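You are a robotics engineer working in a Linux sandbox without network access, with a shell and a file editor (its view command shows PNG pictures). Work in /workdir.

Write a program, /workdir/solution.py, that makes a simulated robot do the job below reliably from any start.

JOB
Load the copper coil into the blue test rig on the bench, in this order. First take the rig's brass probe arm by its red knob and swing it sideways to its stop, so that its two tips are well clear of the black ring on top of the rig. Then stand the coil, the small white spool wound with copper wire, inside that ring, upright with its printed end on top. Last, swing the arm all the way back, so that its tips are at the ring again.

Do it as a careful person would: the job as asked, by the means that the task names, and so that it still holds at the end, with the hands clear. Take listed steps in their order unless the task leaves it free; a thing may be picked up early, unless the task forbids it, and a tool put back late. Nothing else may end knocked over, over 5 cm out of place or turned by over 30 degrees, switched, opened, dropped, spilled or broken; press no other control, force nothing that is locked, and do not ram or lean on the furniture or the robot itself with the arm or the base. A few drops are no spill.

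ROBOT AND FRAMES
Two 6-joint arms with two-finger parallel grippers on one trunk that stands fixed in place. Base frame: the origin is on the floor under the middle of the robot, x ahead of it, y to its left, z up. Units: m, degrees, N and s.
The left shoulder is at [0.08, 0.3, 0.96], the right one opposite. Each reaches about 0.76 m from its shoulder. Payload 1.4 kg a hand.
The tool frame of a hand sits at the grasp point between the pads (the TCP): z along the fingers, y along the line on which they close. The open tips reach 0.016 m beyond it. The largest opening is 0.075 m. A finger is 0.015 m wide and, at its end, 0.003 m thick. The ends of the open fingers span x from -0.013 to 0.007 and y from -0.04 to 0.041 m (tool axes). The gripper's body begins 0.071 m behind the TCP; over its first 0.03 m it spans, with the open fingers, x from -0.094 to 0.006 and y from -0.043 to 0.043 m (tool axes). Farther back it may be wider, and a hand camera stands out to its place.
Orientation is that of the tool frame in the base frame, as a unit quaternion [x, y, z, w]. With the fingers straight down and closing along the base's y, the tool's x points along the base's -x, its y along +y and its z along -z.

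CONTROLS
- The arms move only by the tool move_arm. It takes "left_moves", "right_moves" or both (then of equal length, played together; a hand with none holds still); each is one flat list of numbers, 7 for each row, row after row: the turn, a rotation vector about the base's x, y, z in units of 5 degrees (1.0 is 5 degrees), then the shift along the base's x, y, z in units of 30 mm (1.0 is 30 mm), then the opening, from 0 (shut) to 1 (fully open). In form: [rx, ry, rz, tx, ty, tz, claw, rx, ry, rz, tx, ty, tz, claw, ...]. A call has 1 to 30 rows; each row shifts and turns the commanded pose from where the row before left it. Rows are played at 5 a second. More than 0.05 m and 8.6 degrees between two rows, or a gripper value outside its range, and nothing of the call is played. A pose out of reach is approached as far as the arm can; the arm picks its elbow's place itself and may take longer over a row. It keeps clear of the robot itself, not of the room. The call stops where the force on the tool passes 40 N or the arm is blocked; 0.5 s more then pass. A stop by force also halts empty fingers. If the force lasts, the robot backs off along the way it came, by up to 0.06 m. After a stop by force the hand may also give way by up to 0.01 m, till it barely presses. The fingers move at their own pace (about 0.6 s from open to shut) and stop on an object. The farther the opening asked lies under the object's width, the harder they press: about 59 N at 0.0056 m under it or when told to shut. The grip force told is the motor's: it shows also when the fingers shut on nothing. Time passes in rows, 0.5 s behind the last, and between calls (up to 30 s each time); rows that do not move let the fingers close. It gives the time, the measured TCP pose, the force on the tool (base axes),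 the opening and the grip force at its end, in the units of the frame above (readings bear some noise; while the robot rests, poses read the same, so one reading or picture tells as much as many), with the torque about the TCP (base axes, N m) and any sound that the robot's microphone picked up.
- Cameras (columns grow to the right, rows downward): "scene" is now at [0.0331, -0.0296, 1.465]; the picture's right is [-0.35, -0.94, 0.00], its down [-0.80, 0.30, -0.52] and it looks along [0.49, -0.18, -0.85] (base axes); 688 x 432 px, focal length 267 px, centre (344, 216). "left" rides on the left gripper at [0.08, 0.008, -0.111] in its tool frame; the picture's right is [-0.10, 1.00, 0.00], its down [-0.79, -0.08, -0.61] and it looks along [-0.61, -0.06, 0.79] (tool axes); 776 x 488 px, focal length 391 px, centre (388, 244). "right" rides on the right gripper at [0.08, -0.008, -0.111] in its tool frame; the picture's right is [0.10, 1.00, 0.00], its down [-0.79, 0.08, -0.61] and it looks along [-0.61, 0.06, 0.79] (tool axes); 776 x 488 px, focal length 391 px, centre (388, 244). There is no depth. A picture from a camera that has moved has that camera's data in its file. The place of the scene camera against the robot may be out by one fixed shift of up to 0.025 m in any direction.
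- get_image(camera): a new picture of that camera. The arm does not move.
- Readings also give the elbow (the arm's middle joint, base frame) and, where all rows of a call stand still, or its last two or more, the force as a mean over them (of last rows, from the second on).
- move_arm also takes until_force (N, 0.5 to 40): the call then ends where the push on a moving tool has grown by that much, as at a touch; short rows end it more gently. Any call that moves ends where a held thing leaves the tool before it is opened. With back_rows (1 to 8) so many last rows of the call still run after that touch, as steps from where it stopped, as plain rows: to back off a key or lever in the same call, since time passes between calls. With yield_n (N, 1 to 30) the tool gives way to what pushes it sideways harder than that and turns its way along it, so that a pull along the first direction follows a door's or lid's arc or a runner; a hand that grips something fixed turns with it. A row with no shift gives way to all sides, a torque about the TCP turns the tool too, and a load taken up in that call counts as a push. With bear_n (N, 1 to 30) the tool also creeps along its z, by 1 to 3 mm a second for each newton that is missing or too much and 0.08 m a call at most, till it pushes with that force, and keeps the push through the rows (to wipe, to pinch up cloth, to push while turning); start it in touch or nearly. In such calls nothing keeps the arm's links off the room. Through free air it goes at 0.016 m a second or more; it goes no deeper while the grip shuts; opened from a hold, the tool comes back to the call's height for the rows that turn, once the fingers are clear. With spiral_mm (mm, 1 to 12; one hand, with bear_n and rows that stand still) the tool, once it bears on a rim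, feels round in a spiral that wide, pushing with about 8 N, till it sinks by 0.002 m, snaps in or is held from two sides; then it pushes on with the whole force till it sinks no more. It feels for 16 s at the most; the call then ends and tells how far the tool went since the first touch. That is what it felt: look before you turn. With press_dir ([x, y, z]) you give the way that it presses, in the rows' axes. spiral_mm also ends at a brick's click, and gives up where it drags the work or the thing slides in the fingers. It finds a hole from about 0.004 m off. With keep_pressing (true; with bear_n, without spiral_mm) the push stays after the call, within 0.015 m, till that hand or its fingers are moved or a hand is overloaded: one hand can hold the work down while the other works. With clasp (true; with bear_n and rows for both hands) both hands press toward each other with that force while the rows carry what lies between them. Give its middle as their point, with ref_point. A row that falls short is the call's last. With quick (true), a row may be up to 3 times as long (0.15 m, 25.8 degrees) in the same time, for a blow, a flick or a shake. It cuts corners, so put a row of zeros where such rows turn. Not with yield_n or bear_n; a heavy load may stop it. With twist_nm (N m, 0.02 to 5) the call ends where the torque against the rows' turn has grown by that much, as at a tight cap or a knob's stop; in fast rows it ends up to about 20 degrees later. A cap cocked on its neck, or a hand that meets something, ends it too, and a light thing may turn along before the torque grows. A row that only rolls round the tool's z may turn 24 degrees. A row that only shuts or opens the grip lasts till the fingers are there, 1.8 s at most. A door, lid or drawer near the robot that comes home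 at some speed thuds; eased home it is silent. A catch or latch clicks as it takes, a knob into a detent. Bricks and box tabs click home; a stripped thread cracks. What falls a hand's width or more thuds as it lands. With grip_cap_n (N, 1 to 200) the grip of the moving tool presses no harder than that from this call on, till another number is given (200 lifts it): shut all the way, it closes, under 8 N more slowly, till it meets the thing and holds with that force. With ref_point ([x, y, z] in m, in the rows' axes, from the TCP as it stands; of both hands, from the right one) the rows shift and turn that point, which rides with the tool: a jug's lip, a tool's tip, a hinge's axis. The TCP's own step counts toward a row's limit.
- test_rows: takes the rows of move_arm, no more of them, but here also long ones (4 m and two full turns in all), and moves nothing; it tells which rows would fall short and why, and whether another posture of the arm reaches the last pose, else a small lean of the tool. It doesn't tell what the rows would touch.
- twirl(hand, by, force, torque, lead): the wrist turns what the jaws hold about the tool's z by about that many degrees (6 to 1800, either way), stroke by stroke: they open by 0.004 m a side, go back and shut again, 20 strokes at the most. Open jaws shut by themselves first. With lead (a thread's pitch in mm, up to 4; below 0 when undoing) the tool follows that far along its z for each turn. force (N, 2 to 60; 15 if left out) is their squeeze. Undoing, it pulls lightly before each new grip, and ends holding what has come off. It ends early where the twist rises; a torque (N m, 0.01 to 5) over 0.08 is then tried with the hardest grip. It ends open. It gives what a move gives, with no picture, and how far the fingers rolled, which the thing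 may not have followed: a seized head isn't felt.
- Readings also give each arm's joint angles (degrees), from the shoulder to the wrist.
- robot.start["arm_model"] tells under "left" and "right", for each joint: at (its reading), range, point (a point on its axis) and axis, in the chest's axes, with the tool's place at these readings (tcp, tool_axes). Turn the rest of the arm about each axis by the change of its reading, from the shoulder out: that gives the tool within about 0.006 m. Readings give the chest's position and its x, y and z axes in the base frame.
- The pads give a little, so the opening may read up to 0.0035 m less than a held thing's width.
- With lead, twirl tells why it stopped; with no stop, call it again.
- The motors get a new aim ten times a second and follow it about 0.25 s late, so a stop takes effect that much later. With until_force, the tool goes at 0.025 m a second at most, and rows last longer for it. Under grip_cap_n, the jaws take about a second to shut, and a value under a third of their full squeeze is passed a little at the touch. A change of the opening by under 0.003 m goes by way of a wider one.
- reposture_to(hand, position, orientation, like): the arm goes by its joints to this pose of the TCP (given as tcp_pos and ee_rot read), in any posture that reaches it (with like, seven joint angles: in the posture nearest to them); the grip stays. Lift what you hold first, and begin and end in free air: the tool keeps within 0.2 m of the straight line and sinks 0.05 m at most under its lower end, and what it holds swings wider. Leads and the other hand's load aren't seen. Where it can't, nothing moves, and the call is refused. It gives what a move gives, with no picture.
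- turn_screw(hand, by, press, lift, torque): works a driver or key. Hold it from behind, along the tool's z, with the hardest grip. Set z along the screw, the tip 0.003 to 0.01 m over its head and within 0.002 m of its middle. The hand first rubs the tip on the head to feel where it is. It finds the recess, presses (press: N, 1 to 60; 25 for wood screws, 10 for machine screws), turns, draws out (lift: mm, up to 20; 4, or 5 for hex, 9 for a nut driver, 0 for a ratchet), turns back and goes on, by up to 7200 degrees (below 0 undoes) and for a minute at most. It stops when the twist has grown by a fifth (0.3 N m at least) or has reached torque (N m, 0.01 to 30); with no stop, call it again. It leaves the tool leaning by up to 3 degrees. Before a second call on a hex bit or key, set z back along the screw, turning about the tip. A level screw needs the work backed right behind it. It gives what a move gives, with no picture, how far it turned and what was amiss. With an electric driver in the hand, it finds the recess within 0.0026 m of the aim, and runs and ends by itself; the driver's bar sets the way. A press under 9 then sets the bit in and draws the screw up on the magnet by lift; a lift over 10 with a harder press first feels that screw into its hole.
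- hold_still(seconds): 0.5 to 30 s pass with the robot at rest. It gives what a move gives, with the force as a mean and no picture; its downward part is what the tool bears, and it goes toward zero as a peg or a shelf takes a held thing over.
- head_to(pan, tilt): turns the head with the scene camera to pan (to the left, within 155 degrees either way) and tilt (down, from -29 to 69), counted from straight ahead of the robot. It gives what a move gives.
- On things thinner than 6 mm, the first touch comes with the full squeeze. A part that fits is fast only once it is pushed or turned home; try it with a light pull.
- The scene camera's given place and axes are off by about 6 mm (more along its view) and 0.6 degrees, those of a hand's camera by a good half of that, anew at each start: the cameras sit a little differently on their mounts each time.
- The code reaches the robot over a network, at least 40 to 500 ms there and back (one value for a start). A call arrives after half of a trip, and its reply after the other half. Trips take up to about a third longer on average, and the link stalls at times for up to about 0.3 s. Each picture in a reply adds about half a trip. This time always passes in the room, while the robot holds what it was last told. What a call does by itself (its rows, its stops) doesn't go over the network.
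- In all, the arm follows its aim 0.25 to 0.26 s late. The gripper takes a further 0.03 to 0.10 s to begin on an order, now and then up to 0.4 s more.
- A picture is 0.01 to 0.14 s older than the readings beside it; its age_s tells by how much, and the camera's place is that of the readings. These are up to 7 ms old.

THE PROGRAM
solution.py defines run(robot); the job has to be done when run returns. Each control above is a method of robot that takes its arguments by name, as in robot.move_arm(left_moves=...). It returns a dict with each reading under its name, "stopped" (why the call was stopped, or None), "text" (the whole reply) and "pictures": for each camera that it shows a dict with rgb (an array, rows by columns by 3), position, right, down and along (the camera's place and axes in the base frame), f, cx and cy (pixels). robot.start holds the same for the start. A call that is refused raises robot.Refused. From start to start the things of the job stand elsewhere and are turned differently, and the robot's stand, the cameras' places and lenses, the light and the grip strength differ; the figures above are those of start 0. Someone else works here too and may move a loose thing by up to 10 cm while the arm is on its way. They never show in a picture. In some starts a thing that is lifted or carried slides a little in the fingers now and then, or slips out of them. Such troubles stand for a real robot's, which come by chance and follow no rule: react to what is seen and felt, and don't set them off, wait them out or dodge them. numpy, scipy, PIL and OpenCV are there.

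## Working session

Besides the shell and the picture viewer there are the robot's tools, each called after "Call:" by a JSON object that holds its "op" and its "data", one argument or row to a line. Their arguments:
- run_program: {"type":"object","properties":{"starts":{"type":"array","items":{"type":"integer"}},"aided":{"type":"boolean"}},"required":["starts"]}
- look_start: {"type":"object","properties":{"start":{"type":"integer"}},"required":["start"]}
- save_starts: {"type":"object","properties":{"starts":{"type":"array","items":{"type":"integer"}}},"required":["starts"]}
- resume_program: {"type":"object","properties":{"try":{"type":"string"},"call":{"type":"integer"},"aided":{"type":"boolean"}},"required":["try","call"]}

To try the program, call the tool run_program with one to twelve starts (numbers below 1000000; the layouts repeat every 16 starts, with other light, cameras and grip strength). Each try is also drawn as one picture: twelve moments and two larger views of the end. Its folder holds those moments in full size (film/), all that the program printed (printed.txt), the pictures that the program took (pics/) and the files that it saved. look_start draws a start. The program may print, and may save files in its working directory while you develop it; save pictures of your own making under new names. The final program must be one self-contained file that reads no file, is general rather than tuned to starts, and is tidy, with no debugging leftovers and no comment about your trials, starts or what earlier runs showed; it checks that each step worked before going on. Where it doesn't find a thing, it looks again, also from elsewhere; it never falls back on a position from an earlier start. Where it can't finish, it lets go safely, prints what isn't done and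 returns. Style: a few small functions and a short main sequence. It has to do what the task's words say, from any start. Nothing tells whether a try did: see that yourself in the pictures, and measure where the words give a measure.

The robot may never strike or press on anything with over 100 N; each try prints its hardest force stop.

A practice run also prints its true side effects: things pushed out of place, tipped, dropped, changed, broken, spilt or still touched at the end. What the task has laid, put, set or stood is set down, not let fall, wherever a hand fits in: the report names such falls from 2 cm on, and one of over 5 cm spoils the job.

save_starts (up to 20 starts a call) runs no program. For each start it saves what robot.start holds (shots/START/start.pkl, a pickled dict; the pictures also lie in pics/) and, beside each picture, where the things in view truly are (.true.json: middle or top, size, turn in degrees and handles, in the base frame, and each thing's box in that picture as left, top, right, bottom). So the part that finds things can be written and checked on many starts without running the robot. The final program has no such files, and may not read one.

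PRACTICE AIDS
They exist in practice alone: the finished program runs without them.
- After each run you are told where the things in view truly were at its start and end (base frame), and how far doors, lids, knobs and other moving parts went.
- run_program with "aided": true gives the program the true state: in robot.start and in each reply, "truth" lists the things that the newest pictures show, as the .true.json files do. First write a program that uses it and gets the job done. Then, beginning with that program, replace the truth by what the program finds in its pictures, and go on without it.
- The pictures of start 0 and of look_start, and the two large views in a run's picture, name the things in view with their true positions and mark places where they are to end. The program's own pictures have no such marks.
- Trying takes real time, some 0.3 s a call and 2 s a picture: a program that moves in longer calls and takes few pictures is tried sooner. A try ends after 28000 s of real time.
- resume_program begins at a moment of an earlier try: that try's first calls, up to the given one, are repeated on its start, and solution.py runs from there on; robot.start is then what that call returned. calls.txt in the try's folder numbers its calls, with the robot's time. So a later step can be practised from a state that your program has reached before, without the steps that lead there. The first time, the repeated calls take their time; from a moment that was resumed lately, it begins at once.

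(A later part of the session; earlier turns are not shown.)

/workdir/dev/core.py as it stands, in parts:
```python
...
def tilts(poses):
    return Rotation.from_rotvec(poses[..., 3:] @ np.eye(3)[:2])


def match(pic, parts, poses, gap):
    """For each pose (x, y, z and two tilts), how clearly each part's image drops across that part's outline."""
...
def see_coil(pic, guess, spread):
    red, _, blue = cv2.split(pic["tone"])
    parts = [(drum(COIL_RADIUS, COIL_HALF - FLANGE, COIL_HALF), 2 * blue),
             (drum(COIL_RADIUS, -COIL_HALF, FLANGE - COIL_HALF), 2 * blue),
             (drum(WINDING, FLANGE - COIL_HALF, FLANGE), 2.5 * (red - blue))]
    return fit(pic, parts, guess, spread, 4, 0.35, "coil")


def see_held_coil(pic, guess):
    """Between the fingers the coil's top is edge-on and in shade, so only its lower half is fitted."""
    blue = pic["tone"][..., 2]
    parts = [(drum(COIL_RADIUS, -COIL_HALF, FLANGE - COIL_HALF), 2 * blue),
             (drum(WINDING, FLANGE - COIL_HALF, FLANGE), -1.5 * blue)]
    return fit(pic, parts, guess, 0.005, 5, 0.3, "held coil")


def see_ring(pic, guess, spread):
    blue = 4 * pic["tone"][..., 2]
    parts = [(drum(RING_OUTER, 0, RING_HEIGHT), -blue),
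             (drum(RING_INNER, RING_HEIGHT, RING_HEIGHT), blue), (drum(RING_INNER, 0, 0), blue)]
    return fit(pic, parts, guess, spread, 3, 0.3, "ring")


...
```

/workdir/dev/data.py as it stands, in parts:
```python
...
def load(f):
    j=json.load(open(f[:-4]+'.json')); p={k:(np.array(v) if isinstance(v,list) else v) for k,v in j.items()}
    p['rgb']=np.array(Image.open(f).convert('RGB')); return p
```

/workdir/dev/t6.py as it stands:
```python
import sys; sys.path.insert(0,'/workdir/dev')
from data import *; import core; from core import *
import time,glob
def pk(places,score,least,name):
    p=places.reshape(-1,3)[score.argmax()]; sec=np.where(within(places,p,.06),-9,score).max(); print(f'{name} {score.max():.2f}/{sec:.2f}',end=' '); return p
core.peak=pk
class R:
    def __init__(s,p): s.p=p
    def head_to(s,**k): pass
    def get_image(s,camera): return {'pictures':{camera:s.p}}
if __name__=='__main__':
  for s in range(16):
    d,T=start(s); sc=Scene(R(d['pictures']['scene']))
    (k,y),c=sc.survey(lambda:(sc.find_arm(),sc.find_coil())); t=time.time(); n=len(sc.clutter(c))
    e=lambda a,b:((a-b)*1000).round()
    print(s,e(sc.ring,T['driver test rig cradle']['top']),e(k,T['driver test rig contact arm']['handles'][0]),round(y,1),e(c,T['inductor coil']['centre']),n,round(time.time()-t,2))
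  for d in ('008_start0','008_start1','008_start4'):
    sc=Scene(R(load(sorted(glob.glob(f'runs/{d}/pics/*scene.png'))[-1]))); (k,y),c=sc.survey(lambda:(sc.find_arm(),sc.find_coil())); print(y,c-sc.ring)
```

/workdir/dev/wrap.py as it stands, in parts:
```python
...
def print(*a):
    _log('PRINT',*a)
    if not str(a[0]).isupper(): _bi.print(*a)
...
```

```bash
cd /workdir; for s in 2 3 7 8 9 11; do echo "== $s"; grep -n -B7 -A1 'PRINT Trying' runs/009_start$s/dev.txt | grep -v 'PEAK\|INK' | cut -c1-200; done | head -150
```

```text
== 2
34-PRINT COST [(-60, 6.6), (-52, 8.1), (-44, 8.3), (-36, 7.3), (-28, 6.8), (-20, 5.2), (-12, 4.0), (-4, 0.7), (4, 0.2), (12, 0.5), (20, 1.4), (28, 3.3), (36, 4.7)]
35-30 t=41.5 l n=7 p=[451, 25, 928] yaw=6 lean=48 F=[3, -3, 0] w=0.075 | [393, 68, 874] t0 y-122.0 a-0
36-31 t=42.2 l n=1 p=[451, 25, 938] yaw=6 lean=50 F=[3, -2, 0] w=0.075 | [393, 68, 874] t0 y-122.0 a-0
37-   FIT coil #6 at=[458, 25, 869] d=[5, 0, -2] tilt=[5, 17] score=0.24 | [393, 68, 874] t0 y-122.0 a-0
38-33 t=43.9 l n=2 p=[451, 26, 938] yaw=6 lean=50 F=[2, -2, 0] w=0.0681 | [393, 68, 874] t0 y-122.0 a-0
39-34 t=45.2 l n=4 p=[432, 24, 1026] yaw=6 lean=50 F=[0, 2, -4] w=0.0681 | [393, 68, 874] t0 y-122.0 a-0
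40-35 t=48.4 l n=13 p=[330, 361, 1127] yaw=1 lean=51 F=[-2, -3, -6] w=0.075 | [393, 68, 874] t0 y-122.0 a-0
41:PRINT Trying again: the hand camera does not see the coil.
== 3
== 7
37-PRINT COST [(-60, 8.0), (-52, 6.2), (-44, 5.8), (-36, 5.6), (-28, 5.5), (-20, 3.5), (-12, 1.1), (-4, 1.0), (4, 1.0), (12, 0.9), (20, 1.3), (28, 1.6), (36, 1.8)]
38-33 t=48.5 l n=6 p=[378, 95, 942] yaw=10 lean=44 F=[-2, 3, 0] w=0.0751 | [396, 65, 874] t0 y-142.0 a-0
39-   FIT coil #6 at=[385, 88, 889] d=[6, -8, 10] tilt=[0, 5] score=0.11 | [408, 45, 874] t0 y-151.0 a-0
40-35 t=50.5 l n=2 p=[378, 94, 942] yaw=10 lean=44 F=[0, 1, 1] w=0.068 | [419, 26, 874] t0 y-152.0 a-0
41-36 t=51.8 l n=3 p=[361, 92, 1020] yaw=10 lean=44 F=[0, 2, -4] w=0.068 | [419, 26, 874] t0 y-152.0 a-0
42-37 t=54.4 l n=10 p=[329, 361, 1125] yaw=0 lean=51 F=[-2, -4, -5] w=0.0751 | [419, 26, 874] t0 y-152.0 a-0
43:PRINT Trying again: the hand camera does not see the coil.
== 8
36-PRINT COST [(-60, 5.0), (-52, 5.7), (-44, 5.9), (-36, 3.0), (-28, 0.5), (-20, 0.0), (-12, 0.1), (-4, 0.3), (4, 0.5), (12, 0.3), (20, 0.1), (28, 0.5), (36, 1.9), (44, 2.0), (52, 1.8)]
37-32 t=42.4 l n=8 p=[429, 156, 935] yaw=-17 lean=47 F=[3, -2, 2] w=0.075 | [418, 99, 874] t0 y28.0 a2
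38-   FIT coil #6 at=[433, 156, 879] d=[2, -1, 4] tilt=[0, -1] score=0.05 | [418, 99, 874] t0 y28.0 a2
39-34 t=44.0 l n=2 p=[429, 157, 935] yaw=-18 lean=47 F=[3, -2, 0] w=0.0683 | [418, 99, 874] t0 y28.0 a2
40-35 t=45.4 l n=4 p=[411, 163, 1027] yaw=-18 lean=47 F=[2, 1, -1] w=0.0683 | [418, 99, 874] t0 y28.0 a2
41-36 t=47.6 l n=8 p=[329, 360, 1120] yaw=0 lean=50 F=[1, -1, -2] w=0.075 | [418, 99, 874] t0 y28.0 a2
42:PRINT Trying again: the hand camera does not see the coil.
--
52-   FIT coil #8 at=[421, 95, 879] d=[-1, -1, 3] tilt=[-1, -1] score=0.48 | [418, 99, 874] t0 y28.0 a2
53-45 t=57.2 l n=1 p=[419, 96, 931] yaw=-10 lean=50 F=[1, 0, 3] w=0.075 | [418, 99, 874] t0 y28.0 a2
54-46 t=58.0 l n=1 p=[417, 96, 921] yaw=-10 lean=48 F=[-2, 2, 2] w=0.075 | [418, 99, 874] t0 y28.0 a2
55-   FIT coil #9 at=[431, 93, 870] d=[10, -2, -9] tilt=[2, 7] score=0.43 | [418, 99, 874] t0 y28.0 a2
56-48 t=60.2 l n=2 p=[417, 96, 919] yaw=-10 lean=48 F=[-1, 1, 2] w=0.0678 | [418, 99, 874] t0 y28.0 a2
57-49 t=61.6 l n=4 p=[396, 100, 1021] yaw=-10 lean=48 F=[0, 3, -4] w=0.0678 | [418, 99, 874] t0 y28.0 a2
58-50 t=64.2 l n=10 p=[329, 358, 1124] yaw=1 lean=51 F=[0, -3, -5] w=0.0749 | [418, 99, 874] t0 y28.0 a2
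59:PRINT Trying again: the coil has moved.
--
69-   FIT coil #11 at=[422, 96, 879] d=[-1, 0, 3] tilt=[-1, -1] score=0.48 | [418, 99, 874] t0 y28.0 a2
70-59 t=74.0 l n=1 p=[420, 96, 930] yaw=-10 lean=49 F=[-1, 0, 2] w=0.0749 | [418, 99, 874] t0 y28.0 a2
71-60 t=74.8 l n=1 p=[419, 98, 921] yaw=-10 lean=48 F=[0, 0, 2] w=0.0749 | [418, 99, 874] t0 y28.0 a2
72-   FIT coil #12 at=[429, 94, 872] d=[7, -2, -6] tilt=[1, 5] score=0.43 | [418, 99, 874] t0 y28.0 a2
73-62 t=77.1 l n=2 p=[418, 99, 920] yaw=-10 lean=48 F=[-1, 0, 2] w=0.0677 | [418, 99, 874] t0 y28.0 a2
74-63 t=78.7 l n=4 p=[398, 103, 1020] yaw=-10 lean=47 F=[-1, 1, -5] w=0.0677 | [418, 99, 874] t0 y28.0 a2
75-64 t=81.2 l n=10 p=[331, 360, 1127] yaw=1 lean=51 F=[0, -2, 0] w=0.0747 | [418, 99, 874] t0 y28.0 a2
76:PRINT Trying again: the coil has moved.
== 9
39-PRINT COST [(-47, 8.3), (-39, 7.3), (-31, 7.1), (-23, 4.6), (-15, 3.4), (-7, 3.1), (0, 3.5), (8, 3.5), (16, 4.2), (24, 4.6), (32, 3.7), (40, 3.4), (48, 3.7), (56, 5.2)]
40-35 t=52.0 r n=6 p=[362, -137, 934] yaw=-3 lean=44 F=[3, 1, 2] w=0.0745 | [378, -203, 874] t0 y-133.0 a-0
41-36 t=53.0 r n=1 p=[361, -138, 940] yaw=-3 lean=46 F=[2, 2, 1] w=0.0745 | [383, -223, 874] t0 y-133.0 a-0
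42-   FIT coil #7 at=[368, -138, 885] d=[4, 0, 10] tilt=[-1, -1] score=0.08 | [383, -223, 874] t0 y-133.0 a-0
43-38 t=55.4 r n=2 p=[360, -138, 940] yaw=-3 lean=46 F=[2, 1, 0] w=0.0677 | [383, -223, 874] t0 y-133.0 a-0
44-39 t=57.0 r n=4 p=[346, -138, 1026] yaw=-3 lean=46 F=[-2, -3, -5] w=0.0677 | [383, -223, 874] t0 y-133.0 a-0
45-40 t=59.5 r n=9 p=[327, -359, 1123] yaw=-1 lean=51 F=[1, 2, -2] w=0.0746 | [383, -223, 874] t0 y-133.0 a-0
46:PRINT Trying again: the hand camera does not see the coil.
--
56-48 t=69.7 r n=1 p=[392, -224, 946] yaw=-8 lean=48 F=[2, 0, 7] w=0.0746 | [383, -223, 874] t0 y-133.0 a-0
57-49 t=70.7 r n=1 p=[391, -224, 946] yaw=-8 lean=47 F=[-1, -2, 8] w=0.0746 | [383, -223, 874] t0 y-133.0 a-0
58-   FIT coil #9 at=[383, -224, 873] d=[-4, 1, 0] tilt=[-2, 1] score=0.26 | [383, -223, 874] t0 y-133.0 a-0
59-51 t=73.6 r n=2 p=[391, -225, 946] yaw=-9 lean=47 F=[0, -2, 8] w=0.0682 | [383, -223, 874] t0 y-133.0 a-0
60-52 t=75.0 r n=3 p=[340, -230, 991] yaw=-8 lean=38 F=[-3, -2, -4] w=0.0682 | [383, -223, 874] t0 y-133.0 a-0
61-53 t=76.2 r n=2 p=[371, -218, 1030] yaw=-8 lean=46 F=[0, -1, 1] w=0.0682 | [383, -223, 874] t0 y-133.0 a-0
62-54 t=78.1 r n=6 p=[332, -360, 1122] yaw=-0 lean=51 F=[-2, 2, -6] w=0.075 | [383, -223, 874] t0 y-133.0 a-0
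63:PRINT Trying again: the hand camera does not see the coil.
--
75-   FIT coil #11 at=[386, -228, 873] d=[-1, -4, 0] tilt=[-2, 0] score=0.40 | [383, -223, 874] t0 y-133.0 a-0
76-65 t=91.7 r n=2 p=[400, -227, 930] yaw=-8 lean=49 F=[-2, 1, 4] w=0.075 | [383, -223, 874] t0 y-133.0 a-0
77-66 t=93.4 r n=2 p=[382, -236, 903] yaw=-10 lean=44 F=[4, 0, 4] w=0.075 | [383, -223, 874] t0 y-133.0 a-0
78-67 t=94.6 r n=2 p=[383, -238, 904] yaw=-10 lean=44 F=[-4, -1, -1] w=0.075 | [383, -223, 874] t0 y-133.0 a-0
79-68 t=96.5 r n=2 p=[383, -238, 904] yaw=-10 lean=44 F=[-1, -1, 0] w=0.0678 | [383, -223, 874] t0 y-133.0 a-0
80-69 t=98.3 r n=5 p=[359, -234, 1024] yaw=-9 lean=43 F=[2, 0, -3] w=0.0678 | [383, -223, 874] t0 y-133.0 a-0
81-70 t=100.3 r n=6 p=[331, -360, 1125] yaw=-1 lean=51 F=[-2, 4, -6] w=0.075 | [383, -223, 874] t0 y-133.0 a-0
82:PRINT Trying again: the right hand does not get to its place.
== 11
40-PRINT COST [(-60, 3.0), (-52, 2.7), (-44, 1.0), (-36, 0.6), (-28, 1.0), (-20, 1.7), (-12, 2.5), (-4, 2.8), (4, 2.8)]
41-36 t=54.4 l n=11 p=[335, -110, 930] yaw=-36 lean=44 F=[3, -8, 0] w=0.0749 | [334, -182, 874] t0 y14.0 a-0
42-37 t=55.4 l n=1 p=[334, -111, 936] yaw=-36 lean=45 F=[0, 1, -2] w=0.0749 | [334, -182, 874] t0 y14.0 a-0
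43-   FIT coil #7 at=[342, -106, 898] d=[7, 7, 27] tilt=[-2, 2] score=0.11 | [334, -182, 874] t0 y14.0 a-0
44-39 t=57.9 l n=2 p=[334, -111, 936] yaw=-36 lean=45 F=[3, -4, 0] w=0.0677 | [334, -182, 874] t0 y14.0 a-0
45-40 t=59.5 l n=4 p=[319, -101, 1027] yaw=-37 lean=44 F=[0, 1, -3] w=0.0677 | [334, -182, 874] t0 y14.0 a-0
46-41 t=63.4 l n=16 p=[328, 361, 1126] yaw=1 lean=51 F=[-2, -2, -6] w=0.0746 | [334, -182, 874] t0 y14.0 a-0
47:PRINT Trying again: the hand camera does not see the coil.
```

```bash
cd /workdir; python3 dev/ov.py pics/o1.png 9.8:7,8,9,12,14,15 9.9:8,9,10,11,13,14,15 9.5:18,19 9.6:7
```

```text
(no output)
```

View /workdir/pics/o1.png

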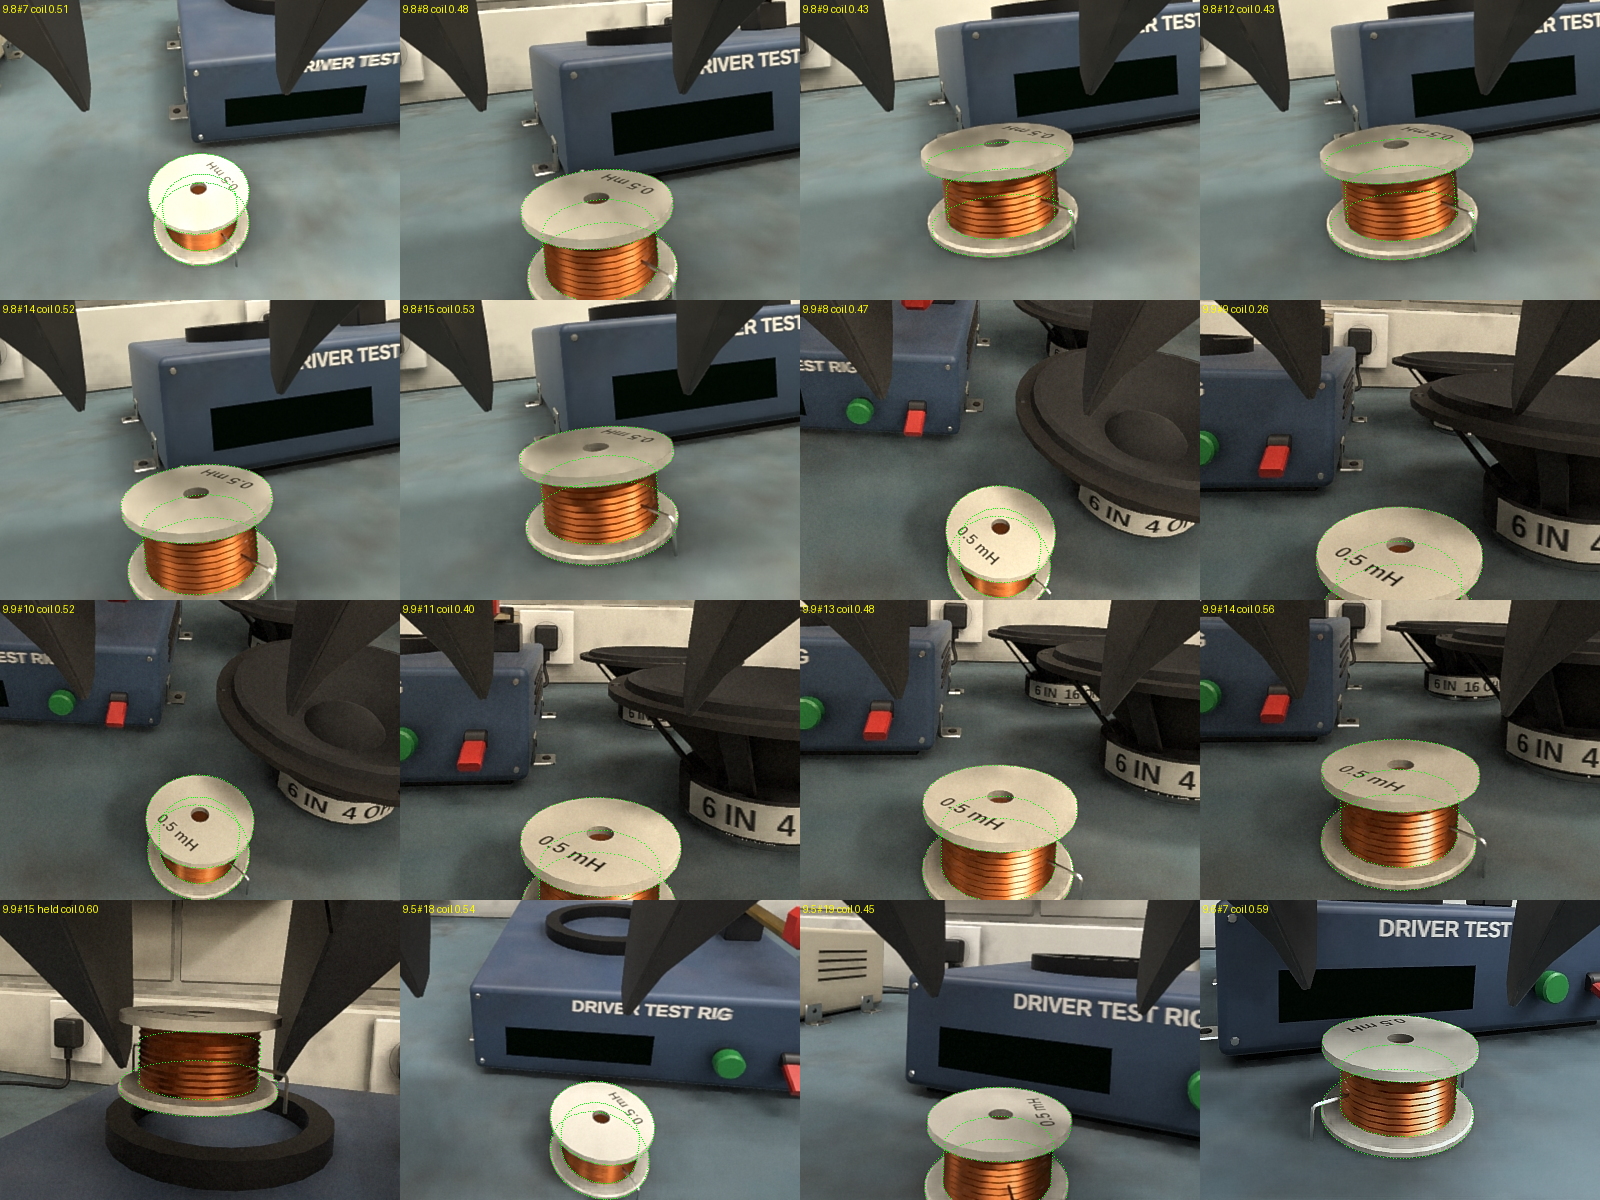

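View /workdir/runs/009_start9/film.png

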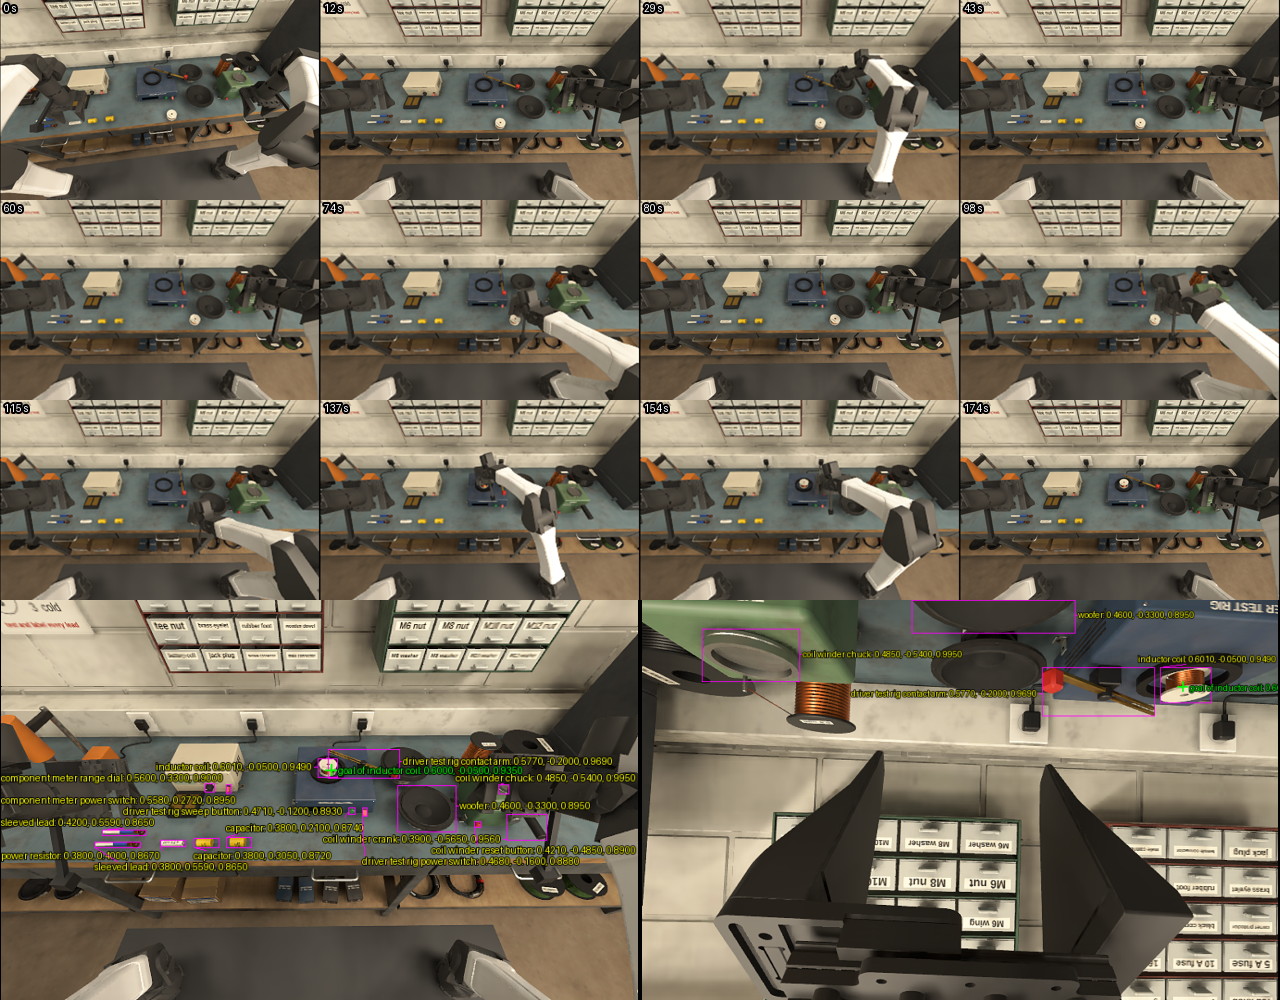

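```bash
cd /workdir; cat dev/t12.py; cat dev/data.py; nproc; ls shots; ls runs/009_start9/pics | head -50
```

```text
import sys; sys.path.insert(0,'/workdir/dev')
from t6 import *
core.print=lambda *a:None
core.peak=lambda places,score,least,name:places.reshape(-1,3)[score.argmax()]
class H:
    def __init__(s,y): s.shoulder=np.array([.06,y,.92]); s.side='left' if y>0 else 'right'
    reach_to=Hand.reach_to
def box(p,lo,hi): 
    d=np.maximum(np.array(lo)-p,p-np.array(hi)); return np.where(d.max(-1)>0,np.linalg.norm(np.maximum(d,0),axis=-1),d.max(-1))
def dist(p):
    "p rel. ring, true z"
    r=np.hypot(p[:,0]+.16,p[:,1]+.26)-.081; h=p[:,2]-.931
    w=np.where((r>0)&(h>0),np.hypot(r,h),np.maximum(r,h))
    return dict(woofer=w.min(),rig=box(p,[-.12,-.13,.86],[.12,.1,.935]).min(),cap=box(p,[-.234,.225,.86],[-.206,.295,.888]).min(),
      ctl=min(box(p,[-.137,-.08,.884],[-.12,-.06,.902]).min(),box(p,[-.143,-.116,.879],[-.12,-.104,.9]).min()))
rng=np.random.default_rng(1); starts=[]
for s in range(16):
    d,T=start(s); starts.append(np.array(T['inductor coil']['centre'])-np.array(T['driver test rig cradle']['top'])*[1,1,0])
res=[]
for d in ('008_start0','008_start1','008_start4'):
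    sc=Scene(R(load(sorted(glob.glob(f'runs/{d}/pics/*scene.png'))[-1]))); sc.survey(sc.find_arm)
    n=0
    while n<120:
        rel=starts[rng.integers(16)]+rng.uniform(.04,.1)*ahead(rng.uniform(0,360)); leads=rng.uniform(0,180)
        body=np.vstack([drum(.028,0,0),[.035*ahead(leads),-.035*ahead(leads)]])+rel
        if min(dist(body).values())<.006 or rel[0]<-.25: continue
        n+=1; coil=sc.ring*[1,1,0]+rel
        hand=min((H(.3),H(-.3)),key=lambda h: max(h.reach_to(sc.ring), h.reach_to(coil) + 0.05) - 0.01 * (h.side == "left"))
        lean = max(45, 50 + 200 * (hand.reach_to(sc.ring) - 0.618))
        yaw=grasp_yaw(hand,coil,leads,sc.clutter(coil),lean,[])
        edge=np.vstack([HAND_EDGE, HAND_EDGE * [1, -1, 1]])
        D=lambda yaw:dist(grasp_place(rel,yaw)+attitude(yaw,lean).apply(edge))
        g=D(yaw); k=min(g,key=g.get); off=abs((yaw-leads)%180-90)
        best=max((min(D(y).values()),y) for y in range(-60,61,3) if abs((y-leads)%180-90)>=28)
        res.append(g[k])
        if g[k]<.004 or off<26: print(d[-1],hand.side,(rel[:2]*1000).round(),f'yaw {yaw:.0f} off {off:.0f} {k} {g[k]*1000:.0f} best {best[0]*1000:.0f} at {best[1]}')
print(np.percentile(res,[1,5,10,25,50]))
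import pickle, json, numpy as np, glob, os
from PIL import Image
def start(s):
    d=pickle.load(open(f'/workdir/shots/{s}/start.pkl','rb')); T={}
    for c in ['scene','left','right']:
        for t in json.load(open(f'/workdir/shots/{s}/pics/000_{c}.true.json'))['things']: T[t['name']]=t
    return d,T
def load(f):
    j=json.load(open(f[:-4]+'.json')); p={k:(np.array(v) if isinstance(v,list) else v) for k,v in j.items()}
    p['rgb']=np.array(Image.open(f).convert('RGB')); return p
2
0
1
10
11
12
13
14
15
2
3
4
5
6
7
8
9
000_left.json
000_left.png
000_right.json
000_right.png
000_scene.json
000_scene.png
003_left.json
003_left.png
007_right.json
007_right.png
009_scene.json
009_scene.png
011_scene.json
011_scene.png
013_right.json
013_right.png
015_right.json
015_right.png
022_right.json
022_right.png
024_right.json
024_right.png
035_scene.json
035_scene.png
037_scene.json
037_scene.png
040_right.json
040_right.png
044_right.json
044_right.png
050_scene.json
050_scene.png
053_right.json
053_right.png
059_right.json
059_right.png
067_scene.json
067_scene.png
070_right.json
070_right.png
076_right.json
076_right.png
086_scene.json
086_scene.png
089_right.json
089_right.png
092_right.json
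092_right.png
094_right.json
094_right.png
```

```bash
cd /workdir; python3 dev/t12.py 2>&1 | tail -45; cat dev/t6.py | head -30; sed -n '47,110p' runs/009_start9/dev.txt | cut -c1-220 | grep -v 'PEAK ring\|INK'
```

```text
0 left [-176.  -93.] yaw -58 off 60 ctl 3 best 12 at -27
0 left [-156.  -72.] yaw 16 off 26 ctl 5 best 5 at 24
0 left [-172. -142.] yaw -18 off 76 woofer -5 best 6 at -45
4 left [-219.  190.] yaw 18 off 54 cap -7 best 15 at 60
[0.00456953 0.00896027 0.01389198 0.02495799 0.04074576]
import sys; sys.path.insert(0,'/workdir/dev')
from data import *; import core; from core import *
import time,glob
def pk(places,score,least,name):
    p=places.reshape(-1,3)[score.argmax()]; sec=np.where(within(places,p,.06),-9,score).max(); print(f'{name} {score.max():.2f}/{sec:.2f}',end=' '); return p
core.peak=pk
class R:
    def __init__(s,p): s.p=p
    def head_to(s,**k): pass
    def get_image(s,camera): return {'pictures':{camera:s.p}}
if __name__=='__main__':
  for s in range(16):
    d,T=start(s); sc=Scene(R(d['pictures']['scene']))
    (k,y),c=sc.survey(lambda:(sc.find_arm(),sc.find_coil())); t=time.time(); n=len(sc.clutter(c))
    e=lambda a,b:((a-b)*1000).round()
    print(s,e(sc.ring,T['driver test rig cradle']['top']),e(k,T['driver test rig contact arm']['handles'][0]),round(y,1),e(c,T['inductor coil']['centre']),n,round(time.time()-t,2))
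  for d in ('008_start0','008_start1','008_start4'):
    sc=Scene(R(load(sorted(glob.glob(f'runs/{d}/pics/*scene.png'))[-1]))); (k,y),c=sc.survey(lambda:(sc.find_arm(),sc.find_coil())); print(y,c-sc.ring)
   PEAK coil at=[392, -216, 888] score=0.95 second=0.15 | [383, -223, 874] t0 y-133.0 a-0
43 t=63.6 r n=6 p=[359, -218, 1027] yaw=1 lean=30 F=[-2, -1, -3] w=0.0746 | [383, -223, 874] t0 y-133.0 a-0
44 t=64.8 r n=2 p=[365, -214, 990] yaw=-0 lean=26 F=[-2, -1, -1] w=0.0746 | [383, -223, 874] t0 y-133.0 a-0
   FIT coil #8 at=[387, -225, 874] d=[-5, -9, 0] tilt=[-1, 0] score=0.47 | [383, -223, 874] t0 y-133.0 a-0
PRINT COST [(-60, 7.6), (-52, 8.4), (-44, 7.1), (-36, 6.2), (-28, 5.8), (-20, 4.8), (-12, 3.4), (-4, 3.5), (4, 3.2), (12, 3.0), (20, 3.8), (28, 5.1), (36, 5.6), (44, 6.9), (52, 7.5)]
46 t=67.7 r n=6 p=[396, -222, 948] yaw=-8 lean=48 F=[2, 1, 4] w=0.0746 | [383, -223, 874] t0 y-133.0 a-0
47 t=68.7 r n=1 p=[394, -225, 947] yaw=-8 lean=48 F=[4, 1, 7] w=0.0746 | [383, -223, 874] t0 y-133.0 a-0
48 t=69.7 r n=1 p=[392, -224, 946] yaw=-8 lean=48 F=[2, 0, 7] w=0.0746 | [383, -223, 874] t0 y-133.0 a-0
49 t=70.7 r n=1 p=[391, -224, 946] yaw=-8 lean=47 F=[-1, -2, 8] w=0.0746 | [383, -223, 874] t0 y-133.0 a-0
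   FIT coil #9 at=[383, -224, 873] d=[-4, 1, 0] tilt=[-2, 1] score=0.26 | [383, -223, 874] t0 y-133.0 a-0
51 t=73.6 r n=2 p=[391, -225, 946] yaw=-9 lean=47 F=[0, -2, 8] w=0.0682 | [383, -223, 874] t0 y-133.0 a-0
52 t=75.0 r n=3 p=[340, -230, 991] yaw=-8 lean=38 F=[-3, -2, -4] w=0.0682 | [383, -223, 874] t0 y-133.0 a-0
53 t=76.2 r n=2 p=[371, -218, 1030] yaw=-8 lean=46 F=[0, -1, 1] w=0.0682 | [383, -223, 874] t0 y-133.0 a-0
54 t=78.1 r n=6 p=[332, -360, 1122] yaw=-0 lean=51 F=[-2, 2, -6] w=0.075 | [383, -223, 874] t0 y-133.0 a-0
PRINT Trying again: the hand camera does not see the coil.
   PEAK coil at=[392, -216, 888] score=0.95 second=0.15 | [383, -223, 874] t0 y-133.0 a-0
57 t=82.3 r n=6 p=[362, -219, 1029] yaw=1 lean=30 F=[-1, -1, 0] w=0.075 | [383, -223, 874] t0 y-133.0 a-0
58 t=83.5 r n=2 p=[361, -215, 987] yaw=-0 lean=25 F=[2, 0, 3] w=0.075 | [383, -223, 874] t0 y-133.0 a-0
   FIT coil #10 at=[388, -224, 873] d=[-4, -8, -1] tilt=[-1, 0] score=0.52 | [383, -223, 874] t0 y-133.0 a-0
PRINT COST [(-60, 6.9), (-52, 8.2), (-44, 7.1), (-36, 6.1), (-28, 5.8), (-20, 4.6), (-12, 3.2), (-4, 3.6), (4, 3.1), (12, 2.8), (20, 3.5), (28, 4.8), (36, 5.2), (44, 5.8), (52, 7.1)]
60 t=86.6 r n=6 p=[390, -217, 945] yaw=-8 lean=47 F=[0, 1, 8] w=0.075 | [383, -223, 874] t0 y-133.0 a-0
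61 t=87.6 r n=1 p=[389, -218, 945] yaw=-8 lean=47 F=[-2, 5, 8] w=0.0748 | [383, -223, 874] t0 y-133.0 a-0
62 t=88.5 r n=1 p=[389, -219, 944] yaw=-7 lean=47 F=[-3, 6, 10] w=0.0746 | [383, -223, 874] t0 y-133.0 a-0
63 t=89.6 r n=1 p=[389, -219, 944] yaw=-8 lean=47 F=[-5, 2, 8] w=0.0746 | [383, -223, 874] t0 y-133.0 a-0
   FIT coil #11 at=[386, -228, 873] d=[-1, -4, 0] tilt=[-2, 0] score=0.40 | [383, -223, 874] t0 y-133.0 a-0
65 t=91.7 r n=2 p=[400, -227, 930] yaw=-8 lean=49 F=[-2, 1, 4] w=0.075 | [383, -223, 874] t0 y-133.0 a-0
66 t=93.4 r n=2 p=[382, -236, 903] yaw=-10 lean=44 F=[4, 0, 4] w=0.075 | [383, -223, 874] t0 y-133.0 a-0
67 t=94.6 r n=2 p=[383, -238, 904] yaw=-10 lean=44 F=[-4, -1, -1] w=0.075 | [383, -223, 874] t0 y-133.0 a-0
68 t=96.5 r n=2 p=[383, -238, 904] yaw=-10 lean=44 F=[-1, -1, 0] w=0.0678 | [383, -223, 874] t0 y-133.0 a-0
69 t=98.3 r n=5 p=[359, -234, 1024] yaw=-9 lean=43 F=[2, 0, -3] w=0.0678 | [383, -223, 874] t0 y-133.0 a-0
70 t=100.3 r n=6 p=[331, -360, 1125] yaw=-1 lean=51 F=[-2, 4, -6] w=0.075 | [383, -223, 874] t0 y-133.0 a-0
PRINT Trying again: the right hand does not get to its place.
   PEAK coil at=[392, -216, 888] score=0.95 second=0.14 | [383, -223, 874] t0 y-133.0 a-0
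73 t=104.5 r n=6 p=[357, -220, 1022] yaw=1 lean=30 F=[0, -1, 0] w=0.075 | [383, -223, 874] t0 y-133.0 a-0
74 t=105.7 r n=2 p=[365, -215, 990] yaw=0 lean=26 F=[1, 0, 2] w=0.075 | [383, -223, 874] t0 y-133.0 a-0
   FIT coil #12 at=[388, -224, 874] d=[-4, -8, 0] tilt=[-1, 0] score=0.45 | [383, -223, 874] t0 y-133.0 a-0
PRINT COST [(-60, 7.4), (-52, 8.2), (-44, 6.9), (-36, 5.4), (-28, 4.6), (-20, 3.0), (-12, 1.6), (-4, 2.3), (4, 2.3), (12, 2.0), (20, 2.0), (28, 2.1), (36, 2.6), (44, 4.3), (52, 5.5)]
76 t=108.8 r n=6 p=[385, -221, 935] yaw=-8 lean=45 F=[3, -1, -1] w=0.075 | [383, -223, 874] t0 y-133.0 a-0
   FIT coil #13 at=[387, -225, 874] d=[-1, 0, 1] tilt=[-2, 0] score=0.48 | [383, -223, 874] t0 y-133.0 a-0
78 t=110.5 r n=1 p=[386, -222, 922] yaw=-8 lean=46 F=[2, 0, 2] w=0.075 | [383, -223, 874] t0 y-133.0 a-0
   FIT coil #14 at=[387, -224, 874] d=[1, 0, 0] tilt=[-2, 0] score=0.56 | [383, -223, 874] t0 y-133.0 a-0
80 t=112.5 r n=2 p=[384, -225, 903] yaw=-8 lean=46 F=[0, 0, 2] w=0.075 | [383, -223, 874] t0 y-133.0 a-0
81 t=113.7 r n=2 p=[384, -224, 880] yaw=-8 lean=46 F=[0, 0, 4] w=0.075 | [383, -223, 874] t0 y-133.0 a-0
82 t=115.5 r n=2 p=[384, -224, 879] yaw=-8 lean=46 F=[-2, 0, 0] w=0.0553 | [383, -224, 874] t0 y-133.0 a-0
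83 t=117.5 r n=6 p=[364, -227, 984] yaw=-7 lean=43 F=[0, -2, -4] w=0.0553 | [363, -227, 979] t3 y-132.0 a-0
84 t=118.5 r n=1 p=[366, -225, 992] yaw=-8 lean=45 F=[-1, 0, -3] w=0.0553 | [364, -225, 987] t1 y-133.0 a-0
85 t=121.3 r n=10 p=[443, -50, 1001] yaw=14 lean=46 F=[-7, -5, -5] w=0.0553 | [441, -51, 994] t1 y-111.0 a-0
86 t=123.2 r n=6 p=[541, -60, 996] yaw=15 lean=46 F=[-8, -2, -4] w=0.0553 | [538, -59, 989] t1 y-109.0 a-0
   FIT held coil #15 at=[544, -60, 993] d=[0, 0, 2] tilt=[-1, -2] score=0.60 | [538, -59, 989] t1 y-109.0 a-0
   FIT ring #16 at=[607, -50, 939] d=[7, -2, 4] tilt=[-1, -2] score=0.52 | [538, -59, 989] t1 y-109.0 a-0
88 t=126.8 r n=7 p=[603, -48, 985] yaw=15 lean=45 F=[-13, -8, -6] w=0.0553 | [600, -46, 977] t1 y-110.0 a-0
   FIT held coil #17 at=[607, -47, 981] d=[1, 0, 3] tilt=[-3, -3] score=0.66 | [601, -46, 977] t1 y-110.0 a-0
   FIT ring #18 at=[606, -52, 939] d=[-1, -2, 0] tilt=[-1, -1] score=0.48 | [601, -46, 977] t1 y-110.0 a-0
90 t=129.3 r n=2 p=[602, -52, 962] yaw=15 lean=44 F=[9, 6, 1] w=0.0553 | [599, -51, 954] t2 y-110.0 a-0
91 t=130.4 r n=2 p=[601, -53, 968] yaw=15 lean=45 F=[1, 2, -2] w=0.0553 | [598, -52, 960] t1 y-110.0 a-0
92 t=131.6 r n=1 p=[602, -53, 972] yaw=15 lean=45 F=[-8, -3, -6] w=0.0553 | [599, -51, 964] t1 y-110.0 a-0
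   FIT held coil #19 at=[606, -52, 969] d=[1, 0, 3] tilt=[-2, -3] score=0.64 | [599, -51, 964] t1 y-110.0 a-0
   FIT ring #20 at=[606, -51, 939] d=[0, 1, 1] tilt=[-1, -1] score=0.48 | [599, -51, 964] t1 y-110.0 a-0
```

```bash
cd /workdir; cat > dev/t13.py <<'EOF'
import sys; sys.path.insert(0,'/workdir/dev')
import pickle, glob, cv2, numpy as np, time, core
from core import *
def mkpic(f):
    rgb=cv2.imdecode(f['jpg'],1); s=cv2.GaussianBlur(rgb.astype(np.float32)/255,(0,0),0.7)
    return dict(f['pic'],rgb=rgb,smooth=s,tone=np.log(s+0.08))
def allfits(pat,names):
    for p in sorted(glob.glob(f'/workdir/runs/{pat}/fits.pkl')):
        for i,f in enumerate(pickle.load(open(p,'rb'))):
            if f['name'] in names and 'spread' in f: yield p.split('/')[-2]+f'#{i}',f
CFG={}
def fit2(pic, parts, guess, spread, tilt, least, name):
    c=CFG; rng = np.random.default_rng(c['seed'])
    middle, scale = np.r_[guess, 0, 0], np.r_[[spread] * 3, [np.radians(tilt)] * 2]
    poses = np.vstack([middle, rng.normal(middle, scale, (8000, 5))])
    for gap in np.geomspace(9, 1.5, c['n']).tolist():
        score = match(pic, parts, poses, gap) - 0.005 * (((poses - middle) / scale) ** 2).sum(axis=1)
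        best = poses[np.argsort(-score)[:40]]
        ray = best[0, :3] - pic["position"]
        noise = rng.normal(0, 0.6 * gap / pic["f"], (800, 6))
        steps = np.c_[noise[:, :3] * np.linalg.norm(ray) + 4 * noise[:, 5:] * ray, 0.7 * tilt * noise[:, 3:5]]
        if c.get('de'):
            steps = steps*c['de'][0] + c['de'][1]*(rng.choice(best,800)-rng.choice(best,800))
        poses = np.vstack([best, np.tile(best, (20, 1)) + steps])
    pose = best[:10].mean(axis=0); CFG['score']=score.max()
    return pose[:3], tilts(pose)
if __name__=='__main__':
    core.fit=fit2
    cfgs=[dict(n=14),dict(n=24),dict(n=14,de=(.7,.8)),dict(n=24,de=(.5,.8))]
    out=[]; T=np.zeros(len(cfgs))
    for lab,f in allfits('009_*',('coil',)):
        if f['score']<.3: continue
        pic=mkpic(f); row=[]
        for k,c in enumerate(cfgs):
            for seed in (0,1):
                CFG.clear(); CFG.update(c,seed=seed); t=time.time()
                p,R=core.see_coil(pic,f['guess'],f['spread']); T[k]+=time.time()-t; row.append(np.r_[p,R.as_rotvec(degrees=True)[:2],CFG['score']])
        row=np.array(row); b=row[row[:,5].argmax()]; e=np.linalg.norm(row[:,:3]-b[:3],axis=1)*1000; out.append(e)
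        if e.max()>2.5: print(lab,e.round(),row[:,5].round(2),b[3:5].round())
    out=np.array(out); print(len(out),out.mean(0).round(2),out.max(0).round(1),T/len(out)/2)
EOF
python3 dev/t13.py
```

```text
009_start8#9 [12.  9. 13. 13.  9.  0. 13. 13.] [0.4  0.41 0.4  0.4  0.41 0.5  0.4  0.4 ] [-2. -1.]
009_start8#12 [ 9.  0. 10.  8.  0.  1. 19.  5.] [0.41 0.54 0.41 0.42 0.54 0.49 0.39 0.43] [-0. -1.]
009_start8#15 [ 0.  0. 12. 12.  0.  0. 12. 12.] [0.53 0.53 0.4  0.4  0.53 0.53 0.41 0.4 ] [-1. -1.]
54 [0.53 0.32 0.8  0.78 0.32 0.14 0.87 0.63] [11.8  8.7 13.3 13.2  9.3  0.8 19.  13.2] [0.43119528 0.64466647 0.43745937 0.63599711]
```

```bash
cd /workdir; cat > dev/t14.py <<'EOF'
from t13 import *
def search(pic,parts,middle,scale,tilt,rng,g0,n,N):
    poses = np.vstack([middle, rng.normal(middle, scale, (N, 5))])
    for gap in np.geomspace(g0, 1.5, n).tolist():
        score = match(pic, parts, poses, gap) - 0.005 * (((poses - middle) / scale) ** 2).sum(axis=1)
        best = poses[np.argsort(-score)[:40]]
        ray = best[0, :3] - pic["position"]
        noise = rng.normal(0, 0.6 * gap / pic["f"], (800, 6))
        steps = np.c_[noise[:, :3] * np.linalg.norm(ray) + 4 * noise[:, 5:] * ray, 0.7 * tilt * noise[:, 3:5]]
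        poses = np.vstack([best, np.tile(best, (20, 1)) + steps])
    return score.max(), best[:10].mean(axis=0)
def fit3(pic, parts, guess, spread, tilt, least, name):
    c=CFG; rng = np.random.default_rng(c['seed'])
    middle, scale = np.r_[guess, 0, 0], np.r_[[spread] * 3, [np.radians(tilt)] * 2]
    s,pose=max((search(pic,parts,middle,scale,tilt,rng,g,c['n'],c.get('N',8000)) for g in c['g']),key=lambda r:r[0]); CFG['score']=s
    return pose[:3], tilts(pose)
if __name__=='__main__':
    core.fit=fit3
    cfgs=[dict(n=14,g=(9,)),dict(n=14,g=(5,)),dict(n=14,g=(3.5,)),dict(n=14,g=(9,4)),dict(n=12,g=(9,5,3))]
    out=[]; T=np.zeros(len(cfgs))
    name=sys.argv[1]
    for lab,f in allfits('009_*',(name,)):
        if f['score']<.3: continue
        pic=mkpic(f); row=[]
        for k,c in enumerate(cfgs):
            for seed in (0,1):
                CFG.clear(); CFG.update(c,seed=seed); t=time.time()
                p,R=core.see_coil(pic,f['guess'],f['spread']) if name=='coil' else core.see_ring(pic,f['guess'],f['spread']) if name=='ring' else core.see_held_coil(pic,f['guess'])
                T[k]+=time.time()-t; row.append(np.r_[p,R.as_rotvec(degrees=True)[:2],CFG['score']])
        row=np.array(row); b=row[row[:,5].argmax()]; e=np.linalg.norm(row[:,:3]-b[:3],axis=1)*1000; out.append(e)
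        if e.max()>2.5: print(lab,e.round(),row[:,5].round(2),b[3:5].round())
    out=np.array(out); print(len(out),out.mean(0).round(2),out.max(0).round(1),T/len(out)/2)
EOF
cd dev; (python3 t14.py coil > /tmp/a.txt &  python3 t14.py ring > /tmp/b.txt;  python3 t14.py 'held coil' >> /tmp/b.txt; wait); cat /tmp/a.txt /tmp/b.txt
```

```text
009_start8#9 [13. 10.  0.  0.  0.  0.  0.  0.  0.  0.] [0.4  0.41 0.53 0.53 0.53 0.53 0.53 0.53 0.53 0.53] [-0. -1.]
009_start8#12 [9. 0. 0. 0. 0. 0. 0. 0. 0. 0.] [0.41 0.54 0.53 0.53 0.53 0.54 0.54 0.54 0.54 0.54] [-0. -1.]
54 [0.55 0.34 0.17 0.17 0.16 0.16 0.13 0.15 0.13 0.1 ] [12.8  9.7  0.6  0.7  0.4  0.7  0.5  0.6  0.7  0.3] [0.38085929 0.3622056  0.34609574 0.70954493 0.96537442]
21 [0.21 0.21 0.24 0.26 0.18 0.19 0.13 0.13 0.13 0.18] [0.5 0.5 1.8 2.1 0.5 0.6 0.3 0.6 0.4 0.9] [0.39293281 0.3641351  0.36004228 0.75312261 1.02536489]
009_start2#12 [9. 9. 9. 9. 9. 9. 9. 9. 0. 9.] [0.43 0.43 0.43 0.43 0.43 0.43 0.43 0.43 0.46 0.43] [-7. -8.]
009_start2#14 [9. 8. 0. 0. 0. 0. 0. 0. 0. 0.] [0.47 0.48 0.48 0.48 0.48 0.48 0.48 0.48 0.48 0.48] [8. 7.]
21 [1.19 1.1  0.66 0.71 0.68 0.7  0.65 0.72 0.14 0.69] [9.  9.  8.8 9.1 8.9 9.  8.9 8.9 0.7 9.1] [0.25388527 0.23915832 0.23056042 0.48692469 0.63539795]
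```

```bash
cd /workdir; grep -n 'FIT held\|FIT ring' runs/009_start2/dev.txt | cut -c1-160; python3 dev/ov.py pics/o1.png 9.2:10,11,12,13,14,15 9.3:8,9 9.7:10,11 9.8:16,17
```

```text
63:   FIT held coil #10 at=[557, 27, 989] d=[5, -3, -3] tilt=[5, 7] score=0.41 | [540, 27, 1006] t4 y-162.0 a-0
64:   FIT ring #11 at=[609, 9, 918] d=[9, 5, -17] tilt=[4, 2] score=0.62 | [540, 27, 1006] t4 y-162.0 a-0
66:   FIT held coil #12 at=[609, 6, 962] d=[2, -1, -2] tilt=[6, 6] score=0.45 | [593, 5, 977] t3 y-162.0 a-0
67:   FIT ring #13 at=[610, 6, 924] d=[1, -3, 6] tilt=[4, 2] score=0.55 | [593, 5, 977] t3 y-162.0 a-0
70:   FIT held coil #14 at=[609, 5, 965] d=[-1, -1, 6] tilt=[-1, -11] score=0.51 | [597, 3, 971] t3 y-162.0 a-0
71:   FIT ring #15 at=[610, 5, 925] d=[0, -1, 1] tilt=[4, 2] score=0.52 | [597, 3, 971] t3 y-162.0 a-0
```

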